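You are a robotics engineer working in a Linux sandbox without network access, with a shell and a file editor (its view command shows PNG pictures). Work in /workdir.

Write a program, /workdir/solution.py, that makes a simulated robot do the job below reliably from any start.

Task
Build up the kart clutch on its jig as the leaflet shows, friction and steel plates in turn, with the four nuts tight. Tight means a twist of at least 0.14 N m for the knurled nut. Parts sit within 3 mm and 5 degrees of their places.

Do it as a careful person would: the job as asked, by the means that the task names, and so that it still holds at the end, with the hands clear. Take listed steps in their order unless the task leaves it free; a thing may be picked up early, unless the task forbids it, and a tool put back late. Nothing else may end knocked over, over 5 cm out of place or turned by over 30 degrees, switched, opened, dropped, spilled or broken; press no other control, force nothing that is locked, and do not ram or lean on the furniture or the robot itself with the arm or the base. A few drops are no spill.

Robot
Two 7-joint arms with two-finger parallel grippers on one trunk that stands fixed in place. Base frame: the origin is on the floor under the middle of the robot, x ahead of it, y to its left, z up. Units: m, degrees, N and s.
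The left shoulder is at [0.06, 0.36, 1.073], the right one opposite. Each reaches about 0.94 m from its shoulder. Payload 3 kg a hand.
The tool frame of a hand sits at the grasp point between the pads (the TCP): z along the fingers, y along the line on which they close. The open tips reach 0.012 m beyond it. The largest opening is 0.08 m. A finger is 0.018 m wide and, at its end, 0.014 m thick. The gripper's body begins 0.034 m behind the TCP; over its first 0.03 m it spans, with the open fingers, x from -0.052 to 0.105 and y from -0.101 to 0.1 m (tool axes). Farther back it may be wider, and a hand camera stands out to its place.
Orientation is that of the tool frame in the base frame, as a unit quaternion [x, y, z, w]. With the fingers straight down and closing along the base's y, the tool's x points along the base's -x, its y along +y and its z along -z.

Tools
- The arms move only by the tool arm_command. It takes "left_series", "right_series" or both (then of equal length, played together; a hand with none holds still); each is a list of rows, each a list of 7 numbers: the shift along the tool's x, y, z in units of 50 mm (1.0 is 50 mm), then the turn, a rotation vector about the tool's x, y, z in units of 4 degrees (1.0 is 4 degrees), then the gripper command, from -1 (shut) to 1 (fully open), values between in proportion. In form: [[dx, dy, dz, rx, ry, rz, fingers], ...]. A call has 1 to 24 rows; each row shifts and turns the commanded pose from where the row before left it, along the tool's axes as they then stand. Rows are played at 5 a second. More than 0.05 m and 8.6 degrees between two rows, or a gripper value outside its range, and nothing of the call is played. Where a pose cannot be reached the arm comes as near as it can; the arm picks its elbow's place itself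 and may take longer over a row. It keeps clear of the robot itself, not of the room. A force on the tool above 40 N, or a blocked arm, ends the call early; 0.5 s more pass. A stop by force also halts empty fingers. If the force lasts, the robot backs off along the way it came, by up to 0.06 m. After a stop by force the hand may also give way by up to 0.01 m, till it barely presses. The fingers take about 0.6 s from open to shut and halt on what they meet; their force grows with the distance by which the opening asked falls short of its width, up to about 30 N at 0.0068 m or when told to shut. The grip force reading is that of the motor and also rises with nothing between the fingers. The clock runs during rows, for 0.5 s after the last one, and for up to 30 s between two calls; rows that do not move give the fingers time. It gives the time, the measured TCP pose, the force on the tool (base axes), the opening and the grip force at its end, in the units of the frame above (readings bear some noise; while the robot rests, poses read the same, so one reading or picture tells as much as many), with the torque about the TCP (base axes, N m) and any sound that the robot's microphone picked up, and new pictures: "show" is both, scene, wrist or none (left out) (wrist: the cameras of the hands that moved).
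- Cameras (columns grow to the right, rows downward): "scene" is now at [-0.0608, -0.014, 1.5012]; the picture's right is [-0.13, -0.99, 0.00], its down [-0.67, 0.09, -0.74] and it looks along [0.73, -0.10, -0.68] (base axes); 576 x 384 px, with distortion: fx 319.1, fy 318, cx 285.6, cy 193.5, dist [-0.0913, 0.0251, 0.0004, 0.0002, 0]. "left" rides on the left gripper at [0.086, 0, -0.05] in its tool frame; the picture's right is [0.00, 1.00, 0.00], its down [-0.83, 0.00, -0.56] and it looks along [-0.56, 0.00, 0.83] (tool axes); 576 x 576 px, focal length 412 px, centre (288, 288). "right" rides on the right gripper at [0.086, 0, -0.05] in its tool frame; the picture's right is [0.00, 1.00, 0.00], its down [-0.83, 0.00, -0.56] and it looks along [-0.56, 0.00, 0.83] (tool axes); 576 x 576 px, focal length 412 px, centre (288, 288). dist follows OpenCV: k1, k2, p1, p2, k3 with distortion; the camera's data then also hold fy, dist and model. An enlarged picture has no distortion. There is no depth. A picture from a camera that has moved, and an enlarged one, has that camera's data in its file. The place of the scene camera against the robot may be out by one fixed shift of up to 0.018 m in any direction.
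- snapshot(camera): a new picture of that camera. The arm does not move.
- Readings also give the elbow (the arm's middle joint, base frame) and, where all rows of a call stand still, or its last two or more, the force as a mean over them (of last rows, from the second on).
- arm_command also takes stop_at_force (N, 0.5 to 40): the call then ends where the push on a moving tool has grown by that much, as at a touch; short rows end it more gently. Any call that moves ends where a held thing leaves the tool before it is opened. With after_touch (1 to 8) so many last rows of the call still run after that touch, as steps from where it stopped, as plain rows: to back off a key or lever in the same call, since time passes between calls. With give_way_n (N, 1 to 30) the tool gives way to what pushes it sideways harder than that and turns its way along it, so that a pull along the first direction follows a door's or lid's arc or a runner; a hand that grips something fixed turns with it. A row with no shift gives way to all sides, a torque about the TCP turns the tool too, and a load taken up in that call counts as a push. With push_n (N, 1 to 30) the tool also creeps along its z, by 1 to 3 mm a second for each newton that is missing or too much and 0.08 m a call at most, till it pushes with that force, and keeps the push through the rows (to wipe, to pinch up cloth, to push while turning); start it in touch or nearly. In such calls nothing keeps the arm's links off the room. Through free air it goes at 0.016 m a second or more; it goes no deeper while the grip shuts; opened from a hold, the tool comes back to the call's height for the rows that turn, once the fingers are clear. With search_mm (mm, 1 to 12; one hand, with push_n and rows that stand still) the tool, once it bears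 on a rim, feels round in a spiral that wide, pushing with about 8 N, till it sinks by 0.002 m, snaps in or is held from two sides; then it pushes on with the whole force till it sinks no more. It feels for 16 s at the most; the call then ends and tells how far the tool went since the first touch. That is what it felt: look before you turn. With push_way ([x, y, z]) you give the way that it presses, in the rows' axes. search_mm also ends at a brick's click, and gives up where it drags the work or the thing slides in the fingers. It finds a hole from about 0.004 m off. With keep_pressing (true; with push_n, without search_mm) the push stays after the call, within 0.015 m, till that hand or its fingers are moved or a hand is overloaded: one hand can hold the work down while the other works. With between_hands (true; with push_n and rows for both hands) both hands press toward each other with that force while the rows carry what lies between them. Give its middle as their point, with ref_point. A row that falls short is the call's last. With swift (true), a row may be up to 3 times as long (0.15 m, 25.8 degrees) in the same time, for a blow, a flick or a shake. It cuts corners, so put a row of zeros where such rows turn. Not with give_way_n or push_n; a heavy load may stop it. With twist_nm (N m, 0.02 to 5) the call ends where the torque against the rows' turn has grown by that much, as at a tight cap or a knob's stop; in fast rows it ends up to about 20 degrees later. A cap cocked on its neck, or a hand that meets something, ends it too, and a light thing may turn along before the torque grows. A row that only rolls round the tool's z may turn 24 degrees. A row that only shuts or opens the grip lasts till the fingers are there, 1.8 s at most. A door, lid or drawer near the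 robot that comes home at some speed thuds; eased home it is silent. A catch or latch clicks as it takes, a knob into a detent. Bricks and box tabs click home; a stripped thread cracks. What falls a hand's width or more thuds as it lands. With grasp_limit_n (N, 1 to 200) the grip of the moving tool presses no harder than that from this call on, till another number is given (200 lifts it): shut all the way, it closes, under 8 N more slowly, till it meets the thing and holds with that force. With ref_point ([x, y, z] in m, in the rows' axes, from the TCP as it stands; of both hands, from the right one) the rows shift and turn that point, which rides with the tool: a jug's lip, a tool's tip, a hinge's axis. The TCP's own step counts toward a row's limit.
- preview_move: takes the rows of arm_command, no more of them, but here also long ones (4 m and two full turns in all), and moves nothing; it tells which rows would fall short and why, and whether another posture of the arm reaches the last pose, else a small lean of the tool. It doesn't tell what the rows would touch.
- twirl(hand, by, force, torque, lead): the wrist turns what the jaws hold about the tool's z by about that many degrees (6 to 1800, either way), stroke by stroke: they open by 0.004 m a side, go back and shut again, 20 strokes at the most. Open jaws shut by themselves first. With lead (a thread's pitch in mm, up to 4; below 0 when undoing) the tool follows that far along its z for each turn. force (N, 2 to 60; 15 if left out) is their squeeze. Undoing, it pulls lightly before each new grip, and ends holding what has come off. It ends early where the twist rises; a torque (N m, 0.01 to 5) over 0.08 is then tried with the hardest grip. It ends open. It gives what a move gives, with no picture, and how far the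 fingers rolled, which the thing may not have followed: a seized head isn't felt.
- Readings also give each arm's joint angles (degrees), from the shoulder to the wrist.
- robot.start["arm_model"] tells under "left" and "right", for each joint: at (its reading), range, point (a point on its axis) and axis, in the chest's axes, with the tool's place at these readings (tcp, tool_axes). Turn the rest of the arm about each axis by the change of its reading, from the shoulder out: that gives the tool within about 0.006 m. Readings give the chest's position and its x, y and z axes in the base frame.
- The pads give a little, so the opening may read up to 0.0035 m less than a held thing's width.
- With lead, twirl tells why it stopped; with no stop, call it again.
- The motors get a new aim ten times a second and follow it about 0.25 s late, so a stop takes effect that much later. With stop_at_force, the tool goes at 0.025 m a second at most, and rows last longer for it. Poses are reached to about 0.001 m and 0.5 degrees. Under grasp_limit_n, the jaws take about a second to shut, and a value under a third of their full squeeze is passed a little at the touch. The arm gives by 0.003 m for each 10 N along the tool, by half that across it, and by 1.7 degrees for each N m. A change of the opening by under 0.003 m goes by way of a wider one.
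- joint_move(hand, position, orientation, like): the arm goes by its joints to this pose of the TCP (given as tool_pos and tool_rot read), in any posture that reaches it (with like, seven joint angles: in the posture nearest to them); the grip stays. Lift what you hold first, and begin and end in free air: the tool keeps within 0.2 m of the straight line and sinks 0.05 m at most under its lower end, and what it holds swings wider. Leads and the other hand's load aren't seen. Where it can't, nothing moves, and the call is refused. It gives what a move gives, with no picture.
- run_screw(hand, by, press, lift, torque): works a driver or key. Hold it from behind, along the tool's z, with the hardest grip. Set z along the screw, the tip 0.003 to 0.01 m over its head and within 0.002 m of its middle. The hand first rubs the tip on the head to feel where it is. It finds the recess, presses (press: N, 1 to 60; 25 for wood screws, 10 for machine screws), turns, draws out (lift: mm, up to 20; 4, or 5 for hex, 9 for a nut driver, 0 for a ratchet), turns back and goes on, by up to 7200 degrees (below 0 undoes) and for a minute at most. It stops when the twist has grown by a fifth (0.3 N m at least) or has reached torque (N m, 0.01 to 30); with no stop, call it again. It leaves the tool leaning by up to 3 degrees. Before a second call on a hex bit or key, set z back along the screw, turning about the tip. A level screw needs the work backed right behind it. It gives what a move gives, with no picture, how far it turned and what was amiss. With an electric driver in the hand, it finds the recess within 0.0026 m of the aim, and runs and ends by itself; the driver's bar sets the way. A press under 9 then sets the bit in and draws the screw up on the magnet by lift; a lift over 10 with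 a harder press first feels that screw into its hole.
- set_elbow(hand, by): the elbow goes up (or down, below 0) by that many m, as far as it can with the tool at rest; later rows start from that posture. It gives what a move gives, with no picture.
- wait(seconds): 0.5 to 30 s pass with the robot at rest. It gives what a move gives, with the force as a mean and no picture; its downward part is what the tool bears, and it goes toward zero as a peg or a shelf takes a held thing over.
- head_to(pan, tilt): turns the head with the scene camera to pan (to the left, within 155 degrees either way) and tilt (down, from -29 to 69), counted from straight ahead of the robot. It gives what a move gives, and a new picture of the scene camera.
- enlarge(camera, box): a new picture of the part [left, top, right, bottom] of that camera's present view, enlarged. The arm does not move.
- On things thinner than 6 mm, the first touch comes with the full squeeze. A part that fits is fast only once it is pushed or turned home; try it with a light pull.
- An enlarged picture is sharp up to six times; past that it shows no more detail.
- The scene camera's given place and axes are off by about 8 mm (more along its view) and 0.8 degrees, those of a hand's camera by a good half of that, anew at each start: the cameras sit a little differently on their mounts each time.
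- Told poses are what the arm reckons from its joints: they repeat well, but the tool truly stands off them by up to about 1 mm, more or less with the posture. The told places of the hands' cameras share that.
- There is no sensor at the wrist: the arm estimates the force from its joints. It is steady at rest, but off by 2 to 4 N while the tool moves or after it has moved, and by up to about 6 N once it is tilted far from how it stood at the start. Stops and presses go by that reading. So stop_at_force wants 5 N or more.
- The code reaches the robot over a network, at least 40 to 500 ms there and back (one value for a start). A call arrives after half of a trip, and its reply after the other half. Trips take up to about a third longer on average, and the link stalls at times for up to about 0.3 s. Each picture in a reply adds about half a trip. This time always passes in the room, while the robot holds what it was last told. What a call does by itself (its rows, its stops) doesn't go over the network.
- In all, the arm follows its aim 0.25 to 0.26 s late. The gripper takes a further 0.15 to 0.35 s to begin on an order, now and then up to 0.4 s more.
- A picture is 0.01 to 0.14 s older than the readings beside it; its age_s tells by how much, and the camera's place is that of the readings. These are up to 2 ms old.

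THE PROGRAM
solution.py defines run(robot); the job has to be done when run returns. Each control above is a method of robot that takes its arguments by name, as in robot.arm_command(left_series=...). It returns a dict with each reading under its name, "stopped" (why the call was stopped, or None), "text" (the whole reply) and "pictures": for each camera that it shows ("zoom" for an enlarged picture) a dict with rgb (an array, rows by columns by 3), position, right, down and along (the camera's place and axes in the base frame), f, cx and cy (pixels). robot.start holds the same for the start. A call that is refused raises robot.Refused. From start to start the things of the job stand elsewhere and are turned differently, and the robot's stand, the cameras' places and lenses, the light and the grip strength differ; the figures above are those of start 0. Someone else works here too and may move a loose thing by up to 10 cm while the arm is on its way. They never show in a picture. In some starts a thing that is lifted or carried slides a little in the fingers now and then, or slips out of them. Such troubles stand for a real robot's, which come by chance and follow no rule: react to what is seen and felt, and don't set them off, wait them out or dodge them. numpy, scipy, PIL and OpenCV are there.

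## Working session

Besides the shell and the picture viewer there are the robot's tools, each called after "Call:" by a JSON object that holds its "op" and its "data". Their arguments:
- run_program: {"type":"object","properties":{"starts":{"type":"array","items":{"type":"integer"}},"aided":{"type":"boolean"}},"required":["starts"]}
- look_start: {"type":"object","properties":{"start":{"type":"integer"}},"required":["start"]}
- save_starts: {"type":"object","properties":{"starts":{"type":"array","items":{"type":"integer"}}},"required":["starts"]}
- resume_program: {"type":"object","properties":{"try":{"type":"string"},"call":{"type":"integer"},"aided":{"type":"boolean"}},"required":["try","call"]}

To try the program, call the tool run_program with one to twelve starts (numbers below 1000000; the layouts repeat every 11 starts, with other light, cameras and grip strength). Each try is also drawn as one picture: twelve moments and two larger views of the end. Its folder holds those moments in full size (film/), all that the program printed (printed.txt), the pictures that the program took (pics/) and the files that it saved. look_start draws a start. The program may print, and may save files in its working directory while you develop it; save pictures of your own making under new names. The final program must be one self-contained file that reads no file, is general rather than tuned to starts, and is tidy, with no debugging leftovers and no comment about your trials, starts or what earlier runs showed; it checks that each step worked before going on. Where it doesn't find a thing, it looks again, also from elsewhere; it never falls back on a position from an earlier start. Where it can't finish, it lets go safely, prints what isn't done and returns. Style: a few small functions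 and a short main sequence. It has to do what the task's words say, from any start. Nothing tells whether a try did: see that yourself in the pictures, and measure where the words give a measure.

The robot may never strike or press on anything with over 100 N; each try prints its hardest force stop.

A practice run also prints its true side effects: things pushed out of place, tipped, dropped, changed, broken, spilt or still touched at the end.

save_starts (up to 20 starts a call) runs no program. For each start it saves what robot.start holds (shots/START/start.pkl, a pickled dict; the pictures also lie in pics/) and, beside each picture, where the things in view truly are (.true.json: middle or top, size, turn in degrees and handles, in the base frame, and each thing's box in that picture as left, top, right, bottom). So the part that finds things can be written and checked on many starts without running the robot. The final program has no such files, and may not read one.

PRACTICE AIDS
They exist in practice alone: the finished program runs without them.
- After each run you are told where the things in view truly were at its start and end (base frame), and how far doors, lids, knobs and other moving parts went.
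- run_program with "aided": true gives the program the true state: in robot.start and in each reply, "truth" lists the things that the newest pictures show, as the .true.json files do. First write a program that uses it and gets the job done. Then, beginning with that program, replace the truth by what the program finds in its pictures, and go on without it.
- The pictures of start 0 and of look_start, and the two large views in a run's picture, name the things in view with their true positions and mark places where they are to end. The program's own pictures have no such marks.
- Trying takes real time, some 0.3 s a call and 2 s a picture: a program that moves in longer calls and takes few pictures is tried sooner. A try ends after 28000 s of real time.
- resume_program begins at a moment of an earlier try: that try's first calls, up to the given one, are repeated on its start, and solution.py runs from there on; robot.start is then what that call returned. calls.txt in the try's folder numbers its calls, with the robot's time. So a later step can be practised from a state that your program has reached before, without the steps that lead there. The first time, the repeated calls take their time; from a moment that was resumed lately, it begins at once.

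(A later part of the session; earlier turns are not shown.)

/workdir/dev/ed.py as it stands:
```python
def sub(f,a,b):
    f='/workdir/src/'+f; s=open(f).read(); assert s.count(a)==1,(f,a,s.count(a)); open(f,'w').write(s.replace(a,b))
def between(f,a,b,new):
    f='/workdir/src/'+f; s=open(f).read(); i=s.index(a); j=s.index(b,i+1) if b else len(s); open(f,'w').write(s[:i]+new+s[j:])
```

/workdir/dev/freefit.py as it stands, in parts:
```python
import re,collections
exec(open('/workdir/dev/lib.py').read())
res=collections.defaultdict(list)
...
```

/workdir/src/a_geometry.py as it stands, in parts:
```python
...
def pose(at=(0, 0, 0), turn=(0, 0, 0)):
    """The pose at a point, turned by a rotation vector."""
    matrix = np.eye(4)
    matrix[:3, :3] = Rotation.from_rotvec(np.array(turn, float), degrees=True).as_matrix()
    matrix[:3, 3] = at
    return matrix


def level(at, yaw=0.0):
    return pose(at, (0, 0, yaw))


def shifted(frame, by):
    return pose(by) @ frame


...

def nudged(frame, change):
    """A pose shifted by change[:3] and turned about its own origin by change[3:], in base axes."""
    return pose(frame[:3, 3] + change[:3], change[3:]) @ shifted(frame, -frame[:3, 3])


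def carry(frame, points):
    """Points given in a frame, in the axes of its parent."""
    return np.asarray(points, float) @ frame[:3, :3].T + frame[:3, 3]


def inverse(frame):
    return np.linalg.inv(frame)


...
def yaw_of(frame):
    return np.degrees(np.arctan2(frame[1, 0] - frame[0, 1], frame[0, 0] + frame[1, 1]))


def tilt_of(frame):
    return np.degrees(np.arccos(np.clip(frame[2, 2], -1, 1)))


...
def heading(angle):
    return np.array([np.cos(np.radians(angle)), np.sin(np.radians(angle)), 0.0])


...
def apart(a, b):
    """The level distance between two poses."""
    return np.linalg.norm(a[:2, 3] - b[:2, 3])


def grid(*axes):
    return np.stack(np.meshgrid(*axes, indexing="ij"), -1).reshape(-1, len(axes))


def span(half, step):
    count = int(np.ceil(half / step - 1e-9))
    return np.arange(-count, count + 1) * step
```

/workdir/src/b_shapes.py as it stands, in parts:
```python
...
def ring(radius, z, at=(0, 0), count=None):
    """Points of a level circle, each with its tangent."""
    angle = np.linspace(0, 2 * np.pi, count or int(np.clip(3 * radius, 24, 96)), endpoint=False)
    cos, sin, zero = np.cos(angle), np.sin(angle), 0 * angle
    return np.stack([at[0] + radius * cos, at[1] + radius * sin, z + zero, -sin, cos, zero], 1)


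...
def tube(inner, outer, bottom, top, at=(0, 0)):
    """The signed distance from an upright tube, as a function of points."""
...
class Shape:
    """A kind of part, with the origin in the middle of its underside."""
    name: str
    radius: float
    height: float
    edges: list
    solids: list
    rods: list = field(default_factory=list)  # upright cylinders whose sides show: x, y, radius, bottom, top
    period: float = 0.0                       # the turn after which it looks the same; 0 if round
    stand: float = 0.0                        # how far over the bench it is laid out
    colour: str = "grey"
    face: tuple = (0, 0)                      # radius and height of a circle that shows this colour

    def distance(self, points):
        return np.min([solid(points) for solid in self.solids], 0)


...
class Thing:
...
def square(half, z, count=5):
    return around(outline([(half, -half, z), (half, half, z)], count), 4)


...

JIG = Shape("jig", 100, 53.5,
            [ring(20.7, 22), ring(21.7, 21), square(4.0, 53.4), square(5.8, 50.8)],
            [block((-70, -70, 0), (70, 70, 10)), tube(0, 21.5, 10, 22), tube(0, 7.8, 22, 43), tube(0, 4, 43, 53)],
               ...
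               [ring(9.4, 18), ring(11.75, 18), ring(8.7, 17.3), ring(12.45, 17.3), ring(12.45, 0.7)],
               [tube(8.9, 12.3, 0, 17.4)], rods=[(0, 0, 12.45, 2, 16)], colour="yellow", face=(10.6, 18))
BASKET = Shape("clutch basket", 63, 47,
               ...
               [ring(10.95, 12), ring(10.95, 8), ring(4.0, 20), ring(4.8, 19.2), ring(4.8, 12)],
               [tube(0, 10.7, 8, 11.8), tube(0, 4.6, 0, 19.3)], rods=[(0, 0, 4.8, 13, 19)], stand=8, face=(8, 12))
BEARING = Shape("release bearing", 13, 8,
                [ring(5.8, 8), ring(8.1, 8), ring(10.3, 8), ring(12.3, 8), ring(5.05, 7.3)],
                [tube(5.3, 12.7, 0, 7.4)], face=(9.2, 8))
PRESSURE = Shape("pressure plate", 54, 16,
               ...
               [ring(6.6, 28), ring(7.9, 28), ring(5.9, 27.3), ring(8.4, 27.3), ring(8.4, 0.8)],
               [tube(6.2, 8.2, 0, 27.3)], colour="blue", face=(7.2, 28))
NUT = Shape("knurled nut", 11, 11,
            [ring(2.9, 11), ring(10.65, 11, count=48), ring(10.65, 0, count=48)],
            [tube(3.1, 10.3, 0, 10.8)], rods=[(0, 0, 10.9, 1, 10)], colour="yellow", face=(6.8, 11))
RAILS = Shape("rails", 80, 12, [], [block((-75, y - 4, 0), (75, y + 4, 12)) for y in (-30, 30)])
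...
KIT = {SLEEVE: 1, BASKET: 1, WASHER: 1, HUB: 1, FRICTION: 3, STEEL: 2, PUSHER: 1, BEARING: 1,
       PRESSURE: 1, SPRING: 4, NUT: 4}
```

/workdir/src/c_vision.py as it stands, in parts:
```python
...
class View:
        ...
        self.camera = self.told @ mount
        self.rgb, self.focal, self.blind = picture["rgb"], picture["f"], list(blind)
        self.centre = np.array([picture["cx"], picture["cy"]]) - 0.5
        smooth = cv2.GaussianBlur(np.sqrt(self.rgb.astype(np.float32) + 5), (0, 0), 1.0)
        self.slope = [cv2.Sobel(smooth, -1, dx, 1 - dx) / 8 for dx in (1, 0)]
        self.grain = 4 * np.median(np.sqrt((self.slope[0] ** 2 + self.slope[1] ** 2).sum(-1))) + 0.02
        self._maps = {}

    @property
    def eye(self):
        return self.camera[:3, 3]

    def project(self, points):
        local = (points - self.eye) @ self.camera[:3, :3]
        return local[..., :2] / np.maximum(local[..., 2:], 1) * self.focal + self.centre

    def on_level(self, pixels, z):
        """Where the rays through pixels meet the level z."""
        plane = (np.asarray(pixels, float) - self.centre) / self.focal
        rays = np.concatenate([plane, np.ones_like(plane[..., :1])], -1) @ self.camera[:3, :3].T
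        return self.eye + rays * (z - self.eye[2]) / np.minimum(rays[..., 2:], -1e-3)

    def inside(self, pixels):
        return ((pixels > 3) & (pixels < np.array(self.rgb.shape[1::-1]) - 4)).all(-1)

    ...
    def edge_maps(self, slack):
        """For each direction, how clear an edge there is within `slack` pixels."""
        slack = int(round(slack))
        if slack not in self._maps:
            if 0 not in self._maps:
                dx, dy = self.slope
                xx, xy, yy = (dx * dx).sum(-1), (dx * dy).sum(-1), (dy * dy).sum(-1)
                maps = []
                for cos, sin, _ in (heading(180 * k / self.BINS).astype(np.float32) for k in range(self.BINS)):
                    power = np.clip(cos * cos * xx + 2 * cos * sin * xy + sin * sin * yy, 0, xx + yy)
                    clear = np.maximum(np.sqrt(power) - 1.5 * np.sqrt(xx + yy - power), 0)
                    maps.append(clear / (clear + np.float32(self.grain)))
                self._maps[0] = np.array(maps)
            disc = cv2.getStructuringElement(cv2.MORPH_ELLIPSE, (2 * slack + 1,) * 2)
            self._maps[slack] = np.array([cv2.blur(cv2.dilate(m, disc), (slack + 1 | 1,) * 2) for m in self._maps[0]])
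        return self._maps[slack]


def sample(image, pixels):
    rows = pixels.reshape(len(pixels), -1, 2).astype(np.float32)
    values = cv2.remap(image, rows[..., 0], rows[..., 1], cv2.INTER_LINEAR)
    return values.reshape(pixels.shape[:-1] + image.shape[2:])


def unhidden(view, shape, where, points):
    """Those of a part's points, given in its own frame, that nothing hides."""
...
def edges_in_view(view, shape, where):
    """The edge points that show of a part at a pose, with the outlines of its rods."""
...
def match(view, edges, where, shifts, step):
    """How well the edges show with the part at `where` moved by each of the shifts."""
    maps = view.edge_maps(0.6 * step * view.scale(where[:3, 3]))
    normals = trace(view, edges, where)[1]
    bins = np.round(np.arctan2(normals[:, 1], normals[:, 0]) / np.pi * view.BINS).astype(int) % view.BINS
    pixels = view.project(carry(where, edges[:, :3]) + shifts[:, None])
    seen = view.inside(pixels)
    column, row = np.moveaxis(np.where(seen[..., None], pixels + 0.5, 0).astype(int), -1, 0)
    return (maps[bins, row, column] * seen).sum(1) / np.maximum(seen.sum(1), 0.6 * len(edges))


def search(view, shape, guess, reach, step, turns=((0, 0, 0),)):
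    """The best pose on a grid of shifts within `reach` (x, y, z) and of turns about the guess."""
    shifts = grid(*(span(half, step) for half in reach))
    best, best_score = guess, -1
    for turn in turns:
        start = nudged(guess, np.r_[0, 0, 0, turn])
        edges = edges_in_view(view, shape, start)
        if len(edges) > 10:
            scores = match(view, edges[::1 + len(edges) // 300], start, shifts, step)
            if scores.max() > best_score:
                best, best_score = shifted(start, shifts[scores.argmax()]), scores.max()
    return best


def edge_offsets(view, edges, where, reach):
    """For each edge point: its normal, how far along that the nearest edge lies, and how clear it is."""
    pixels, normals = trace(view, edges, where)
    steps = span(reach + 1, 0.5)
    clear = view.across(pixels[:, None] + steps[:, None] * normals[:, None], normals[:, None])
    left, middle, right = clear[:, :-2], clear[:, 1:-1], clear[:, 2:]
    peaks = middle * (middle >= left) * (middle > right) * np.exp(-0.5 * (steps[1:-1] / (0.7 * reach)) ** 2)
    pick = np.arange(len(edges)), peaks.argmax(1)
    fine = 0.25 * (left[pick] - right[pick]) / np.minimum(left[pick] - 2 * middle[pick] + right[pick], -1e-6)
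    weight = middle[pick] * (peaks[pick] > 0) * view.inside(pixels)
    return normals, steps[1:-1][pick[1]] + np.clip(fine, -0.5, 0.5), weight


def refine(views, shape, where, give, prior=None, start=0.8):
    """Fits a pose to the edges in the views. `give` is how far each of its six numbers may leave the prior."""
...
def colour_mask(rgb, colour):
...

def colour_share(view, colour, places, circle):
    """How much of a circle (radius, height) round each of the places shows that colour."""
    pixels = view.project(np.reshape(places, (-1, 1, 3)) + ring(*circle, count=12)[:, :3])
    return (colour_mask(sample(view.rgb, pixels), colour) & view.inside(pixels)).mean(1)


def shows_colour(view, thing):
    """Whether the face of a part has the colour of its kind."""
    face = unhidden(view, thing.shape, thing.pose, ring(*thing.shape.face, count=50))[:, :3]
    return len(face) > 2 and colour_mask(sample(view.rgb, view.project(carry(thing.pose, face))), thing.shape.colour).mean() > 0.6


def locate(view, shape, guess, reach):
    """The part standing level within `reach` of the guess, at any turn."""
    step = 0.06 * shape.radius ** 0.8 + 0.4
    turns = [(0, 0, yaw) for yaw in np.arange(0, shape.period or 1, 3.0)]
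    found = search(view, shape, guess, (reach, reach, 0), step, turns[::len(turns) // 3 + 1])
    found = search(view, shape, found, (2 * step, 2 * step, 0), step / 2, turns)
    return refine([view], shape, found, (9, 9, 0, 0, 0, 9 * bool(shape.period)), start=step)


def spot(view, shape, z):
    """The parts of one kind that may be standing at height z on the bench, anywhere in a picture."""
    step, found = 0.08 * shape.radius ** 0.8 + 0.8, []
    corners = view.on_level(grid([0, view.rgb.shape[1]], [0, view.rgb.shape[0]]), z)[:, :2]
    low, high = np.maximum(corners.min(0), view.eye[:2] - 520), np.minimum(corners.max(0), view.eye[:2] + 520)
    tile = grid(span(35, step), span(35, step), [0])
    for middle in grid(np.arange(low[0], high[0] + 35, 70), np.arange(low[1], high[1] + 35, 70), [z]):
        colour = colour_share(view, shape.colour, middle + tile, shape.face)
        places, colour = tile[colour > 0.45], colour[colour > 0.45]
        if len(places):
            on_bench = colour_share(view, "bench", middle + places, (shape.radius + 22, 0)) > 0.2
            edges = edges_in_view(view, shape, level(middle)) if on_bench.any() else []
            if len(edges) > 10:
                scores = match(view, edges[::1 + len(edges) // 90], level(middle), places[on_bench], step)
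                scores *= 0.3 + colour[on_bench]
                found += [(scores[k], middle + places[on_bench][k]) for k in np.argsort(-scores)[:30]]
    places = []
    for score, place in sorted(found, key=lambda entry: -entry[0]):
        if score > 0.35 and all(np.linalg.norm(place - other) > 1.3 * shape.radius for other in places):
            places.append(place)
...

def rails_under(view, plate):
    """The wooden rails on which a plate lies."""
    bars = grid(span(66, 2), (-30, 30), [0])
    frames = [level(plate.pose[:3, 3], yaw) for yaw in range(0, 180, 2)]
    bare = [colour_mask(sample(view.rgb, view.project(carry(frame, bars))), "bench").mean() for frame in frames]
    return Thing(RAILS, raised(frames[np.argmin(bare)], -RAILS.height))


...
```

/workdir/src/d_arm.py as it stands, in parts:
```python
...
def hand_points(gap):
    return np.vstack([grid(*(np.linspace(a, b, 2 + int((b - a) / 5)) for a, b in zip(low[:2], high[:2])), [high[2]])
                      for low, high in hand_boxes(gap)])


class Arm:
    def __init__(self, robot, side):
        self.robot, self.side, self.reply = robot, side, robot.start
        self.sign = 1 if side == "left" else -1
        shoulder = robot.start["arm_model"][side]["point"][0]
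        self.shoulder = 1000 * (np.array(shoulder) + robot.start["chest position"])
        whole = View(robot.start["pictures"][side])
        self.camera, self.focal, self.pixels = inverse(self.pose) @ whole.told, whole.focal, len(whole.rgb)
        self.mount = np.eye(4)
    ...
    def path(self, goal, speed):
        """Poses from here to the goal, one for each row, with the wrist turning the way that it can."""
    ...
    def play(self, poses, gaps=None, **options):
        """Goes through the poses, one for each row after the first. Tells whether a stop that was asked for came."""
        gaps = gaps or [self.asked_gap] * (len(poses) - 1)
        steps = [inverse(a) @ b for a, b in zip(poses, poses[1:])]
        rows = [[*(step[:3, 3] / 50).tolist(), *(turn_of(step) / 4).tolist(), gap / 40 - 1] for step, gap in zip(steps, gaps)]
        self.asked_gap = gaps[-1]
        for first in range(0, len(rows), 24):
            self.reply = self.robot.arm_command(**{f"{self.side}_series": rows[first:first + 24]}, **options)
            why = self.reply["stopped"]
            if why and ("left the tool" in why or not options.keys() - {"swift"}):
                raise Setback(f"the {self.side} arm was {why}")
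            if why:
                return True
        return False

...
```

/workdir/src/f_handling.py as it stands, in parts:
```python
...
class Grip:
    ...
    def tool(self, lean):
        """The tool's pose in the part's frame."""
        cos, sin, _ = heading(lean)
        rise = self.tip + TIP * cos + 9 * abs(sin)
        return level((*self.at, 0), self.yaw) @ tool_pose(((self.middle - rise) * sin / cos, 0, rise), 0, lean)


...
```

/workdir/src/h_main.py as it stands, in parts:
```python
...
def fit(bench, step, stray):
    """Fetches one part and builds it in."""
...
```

View /workdir/tmp/a.png

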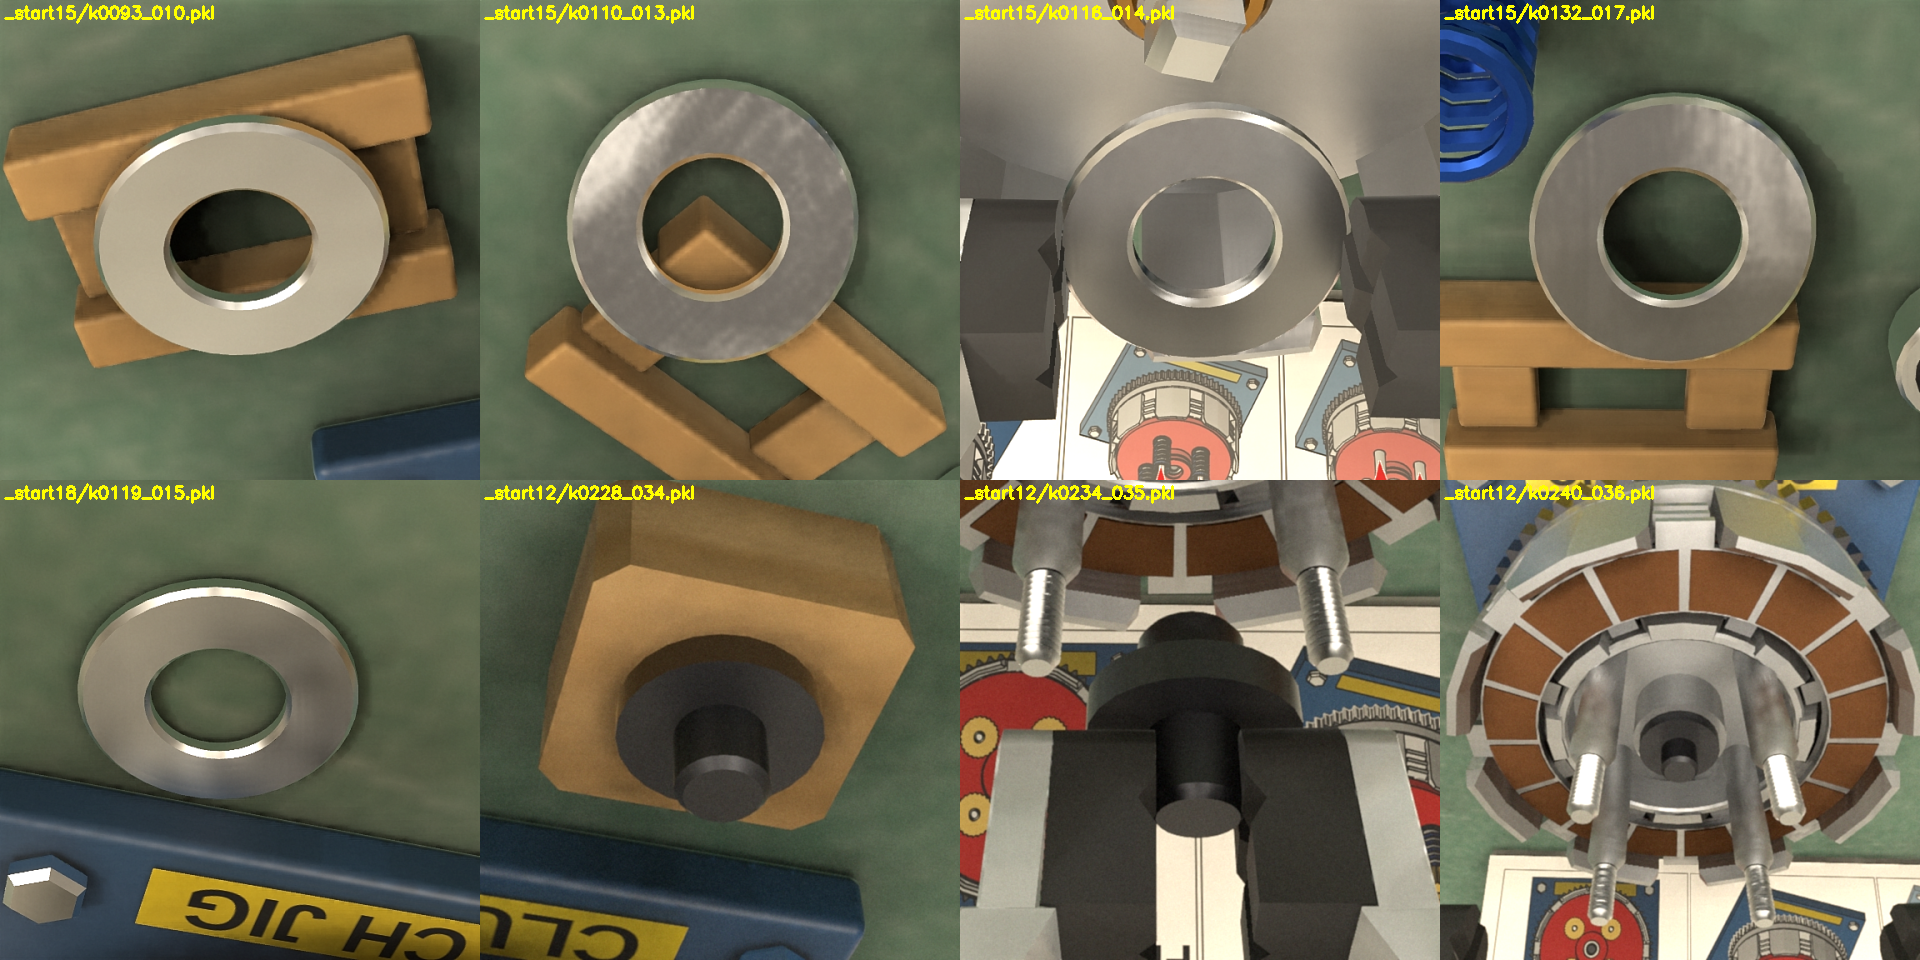

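```bash
cd /workdir && rm -rf src_020 && cp -r src src_020 && cat > /tmp/e.py <<'E'
import sys; sys.path.insert(0,'/workdir/dev')
from ed import *
# ---- geometry
sub('a_geometry.py','''def nudged(frame, change):''','''def spun(frame, angle):
    """A pose turned about its own z axis."""
    return frame @ level((0, 0, 0), angle)


def tipped(frame, turn, height):
    """A pose turned by a rotation vector in its own axes, about the point at that height on its z axis."""
    return frame @ pose((0, 0, height), turn) @ pose((0, 0, -height))


def nudged(frame, change):''')
sub('a_geometry.py','''    return np.arange(-count, count + 1) * step
''','''    return np.arange(-count, count + 1) * step


def lattice(reach, step):
    """Shifts within a reach along x, y and z."""
    return grid(*(span(half, step) for half in reach))
''')
# ---- shapes
sub('b_shapes.py','''    def distance(self, points):
        return np.min([solid(points) for solid in self.solids], 0)
''','''    topples: float = 0.0                      # its tilt when it has fallen over; 0 if it does not

    def distance(self, points):
        return np.min([solid(points) for solid in self.solids], 0)

    def resting(self, at, yaw, tilt):
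        """Its pose with the middle over a point of a surface, and its top leaning toward `yaw`."""
        cos, sin, _ = heading(tilt)
        drop = self.radius * sin + (self.height / 2 - self.waist) * cos
        return tipped(level(np.add(at, (0, 0, drop - self.height / 2)), yaw), (0, tilt, 0), self.height / 2)
''')
sub('b_shapes.py','''shows this colour

    topples''','''shows this colour
    waist: float = 0.0                        # the height at which its widest part begins
    topples''')
sub('b_shapes.py','''    def distance(self, points):
        return self.shape.distance(carry(inverse(self.pose), points))
''','''    @property
    def middle(self):
        return carry(self.pose, (0, 0, self.shape.height / 2))

    def distance(self, points):
        return self.shape.distance(carry(inverse(self.pose), points))
''')
sub('b_shapes.py','''JIG = Shape("jig", 100, 53.5,
            [ring(20.7, 22), ring(21.7, 21), square(4.0, 53.4), square(5.8, 50.8)],''','''SHAFT = Shape("shaft", 8, 53.4, [square(4.0, 53.4), square(5.8, 50.8)], [tube(0, 4, 43, 53)])
STUD = Shape("stud", 3, 103, [ring(2.2, 103)], [tube(0, 2.8, 86, 102.4)], rods=[(0, 0, 3, 96, 101.5)])
JIG = Shape("jig", 100, 53.4, [ring(20.7, 22), ring(21.7, 21), *SHAFT.edges],''')
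sub('b_shapes.py','colour="yellow", face=(10.6, 18))','colour="yellow", face=(10.6, 18),\n               topples=90)')
sub('b_shapes.py','stand=8, face=(8, 12))','stand=8, face=(8, 12),\n               waist=8, topples=50)')
sub('b_shapes.py','[tube(5.3, 12.7, 0, 7.4)], face=(9.2, 8))','[tube(5.3, 12.7, 0, 7.4)], rods=[(0, 0, 13, 1, 7)], face=(9.2, 8), topples=90)')
sub('b_shapes.py','colour="blue", face=(7.2, 28))','colour="blue", face=(7.2, 28), topples=90)')
sub('b_shapes.py','colour="yellow", face=(6.8, 11))','colour="yellow", face=(6.8, 11), topples=90)')
sub('b_shapes.py','''    period: float = 0.0 ''','''    period: float = 0.0 ''')
# ---- vision
sub('c_vision.py','''                    maps.append(clear / (clear + np.float32(self.grain)))
''','''                    maps.append((255 * clear / (clear + self.grain)).astype(np.uint8))
''')
sub('c_vision.py','''how clear an edge there is within `slack` pixels."""''','''how clear an edge there is within `slack` pixels: 0 to 255."""''')
sub('c_vision.py','''(maps[bins, row, column] * seen).sum(1) / np.maximum''','''(maps[bins, row, column] * seen).sum(1) / 255 / np.maximum''')
between('c_vision.py','def search(','def edge_offsets','''def search(view, shape, starts, shifts, step):
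    """The best of the start poses, each moved by each of the shifts, which lie about `step` apart."""
    best, best_score = starts[0], -1
    for start in starts:
        edges = edges_in_view(view, shape, start)
        if len(edges) > 10:
            scores = match(view, edges[::1 + len(edges) // 250], start, shifts, step)
            if scores.max() > best_score:
                best, best_score = shifted(start, shifts[scores.argmax()]), scores.max()
    return best


''')
between('c_vision.py','def colour_share(','def rails_under','''def colour_share(view, colour, places, circle):
    """How much of a circle (radius, height) round each of the places shows that colour."""
    pixels = view.project(np.reshape(places, (-1, 1, 3)) + ring(*circle, count=12)[:, :3])
    return (colour_mask(sample(view.rgb, pixels), colour) & view.inside(pixels)).mean(1)


def coloured_circle(shape, where):
    """A level circle (radius, height) round the middle of a part, on which its colour shows."""
    if tilt_of(where) > 40:
        return min(shape.radius, shape.height) / 3, 0
    return shape.face[0], shape.face[1] - shape.height / 2


def shows_colour(view, thing):
    """Whether a part has the colour of its kind."""
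    shape = thing.shape
    if tilt_of(thing.pose) > 40:
        return colour_share(view, shape.colour, thing.middle, coloured_circle(shape, thing.pose))[0] > 0.4
    face = unhidden(view, shape, thing.pose, ring(*shape.face, count=50))[:, :3]
    return len(face) > 2 and colour_mask(sample(view.rgb, view.project(carry(thing.pose, face))), shape.colour).mean() > 0.6


def search_step(shape):
    return 0.06 * shape.radius ** 0.8 + 0.4


def locate(view, shape, guess, reach):
    """The part within `reach` of the guess, at the same height and tilt but at any turn about its axis."""
    step, angles = search_step(shape), np.arange(0, shape.period or 1, 3.0)
    found = search(view, shape, [spun(guess, angle) for angle in angles[::len(angles) // 3 + 1]],
                   lattice((reach, reach, 0), step), step)
    found = search(view, shape, [spun(found, angle) for angle in angles], lattice((2 * step, 2 * step, 0), step / 2), step / 2)
    return refine([view], shape, found, (9, 9, 0, 0, 0, 9 * bool(shape.period)), start=step)


def pin_down(view, thing, eye):
    """The whole pose of a part that has been seen from `eye`, at whatever distance and tilt it lies there."""
    shape, fits = thing.shape, []

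    def climb(where, tilt, step, toward, depth):
        ray = (toward - where[:3, 3]) / np.linalg.norm(toward - where[:3, 3])
        shifts = lattice((3 * step, 3 * step, 0), step)[:, None] + span(depth, depth / 6)[:, None] * ray
        starts = [tipped(where, tilt * heading(way), shape.height / 2) for way in range(0, 360, 45) if tilt]
        return search(view, shape, [where, *starts], shifts.reshape(-1, 3), step)

    for tilt in (0, 10, 20):
        where = climb(thing.pose, tilt, 1.5 * search_step(shape), eye, 18)
        for finer in (6, 3):
            where = climb(where, finer, search_step(shape) * finer / 6, view.eye, 1.5 * finer)
        where = locate(view, shape, where, 1).pose if shape.period else where
        fits.append(refine([view], shape, where, (3, 3, 3, 5, 5, 5), start=search_step(shape)))
    best = max(fits, key=lambda fit: fit.score)
    if tilt_of(best.pose) < 2:
        best.pose = level(best.pose[:3, 3], yaw_of(best.pose))
    return best


def spot(view, shape, rests, jig):
    """The parts of one kind that may be on the bench or the jig, anywhere in a picture, in one of the resting poses."""
    step, found = 1.5 * search_step(shape), []
    circle, middle = coloured_circle(shape, rests[0]), Thing(shape, rests[0]).middle
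    corners = view.on_level(grid([0, view.rgb.shape[1]], [0, view.rgb.shape[0]]), middle[2])[:, :2]
    low, high = np.maximum(corners.min(0), view.eye[:2] - 520), np.minimum(corners.max(0), view.eye[:2] + 520)
    for tile in grid(np.arange(low[0], high[0] + 35, 70), np.arange(low[1], high[1] + 35, 70), [0]):
        shifts = tile + lattice((35, 35, 0), step)
        colour = colour_share(view, shape.colour, middle + shifts, circle)
        shifts, colour = shifts[colour > 0.45], colour[colour > 0.45]
        if len(shifts):
            near = colour_share(view, "bench", rests[0][:3, 3] + shifts, (shape.radius + 22, 0)) > 0.2
            near |= np.linalg.norm((shifts - jig.pose[:3, 3])[:, :2], axis=1) < 90
            for start in [shifted(rest, tile) for rest in rests if near.any()]:
                edges = edges_in_view(view, shape, start)
                if len(edges) > 10:
                    scores = match(view, edges[::1 + len(edges) // 90], start, shifts[near] - tile, step) * (0.3 + colour[near])
                    found += [Thing(shape, shifted(start, shifts[near][k] - tile), scores[k]) for k in np.argsort(-scores)[:30]]
    things = []
    for thing in sorted(found, key=lambda thing: -thing.score):
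        if thing.score > 0.35 and all(np.linalg.norm(thing.middle - other.middle) > 1.3 * shape.radius for other in things):
            things.append(thing)
    things = [locate(view, shape, thing.pose, 1.5 * step) for thing in things[:KIT[shape] + 2]]
    for thing in things:
        thing.score *= 0.4 + 0.6 * colour_share(view, shape.colour, thing.middle, circle)[0]
    return things


''')
# ---- arm
sub('d_arm.py','''        gaps = gaps or [self.asked_gap] * (len(poses) - 1)
''','''        gaps = np.clip(gaps or [self.asked_gap] * (len(poses) - 1), 0, 80).tolist()
''')
sub('d_arm.py','''class Arm:''','''def hand_depth(tool):
    """How far the open hand reaches below its TCP."""
    return -(hand_points(80) @ tool[2, :3]).min()


class Arm:''')
E
python3 /tmp/e.py && sed -n 36,80p src/b_shapes.py
```

```text
@dataclass(eq=False)
class Shape:
    """A kind of part, with the origin in the middle of its underside."""
    name: str
    radius: float
    height: float
    edges: list
    solids: list
    rods: list = field(default_factory=list)  # upright cylinders whose sides show: x, y, radius, bottom, top
    period: float = 0.0                       # the turn after which it looks the same; 0 if round
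    stand: float = 0.0                        # how far over the bench it is laid out
    colour: str = "grey"
    face: tuple = (0, 0)                      # radius and height of a circle that shows this colour
    waist: float = 0.0                        # the height at which its widest part begins
    topples: float = 0.0                      # its tilt when it has fallen over; 0 if it does not

    def distance(self, points):
        return np.min([solid(points) for solid in self.solids], 0)

    def resting(self, at, yaw, tilt):
        """Its pose with the middle over a point of a surface, and its top leaning toward `yaw`."""
        cos, sin, _ = heading(tilt)
        drop = self.radius * sin + (self.height / 2 - self.waist) * cos
        return tipped(level(np.add(at, (0, 0, drop - self.height / 2)), yaw), (0, tilt, 0), self.height / 2)


@dataclass(eq=False)
class Thing:
    shape: Shape
    pose: np.ndarray
    score: float = 1.0

    @property
    def middle(self):
        return carry(self.pose, (0, 0, self.shape.height / 2))

    def distance(self, points):
        return self.shape.distance(carry(inverse(self.pose), points))


def square(half, z, count=5):
    return around(outline([(half, -half, z), (half, half, z)], count), 4)
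```

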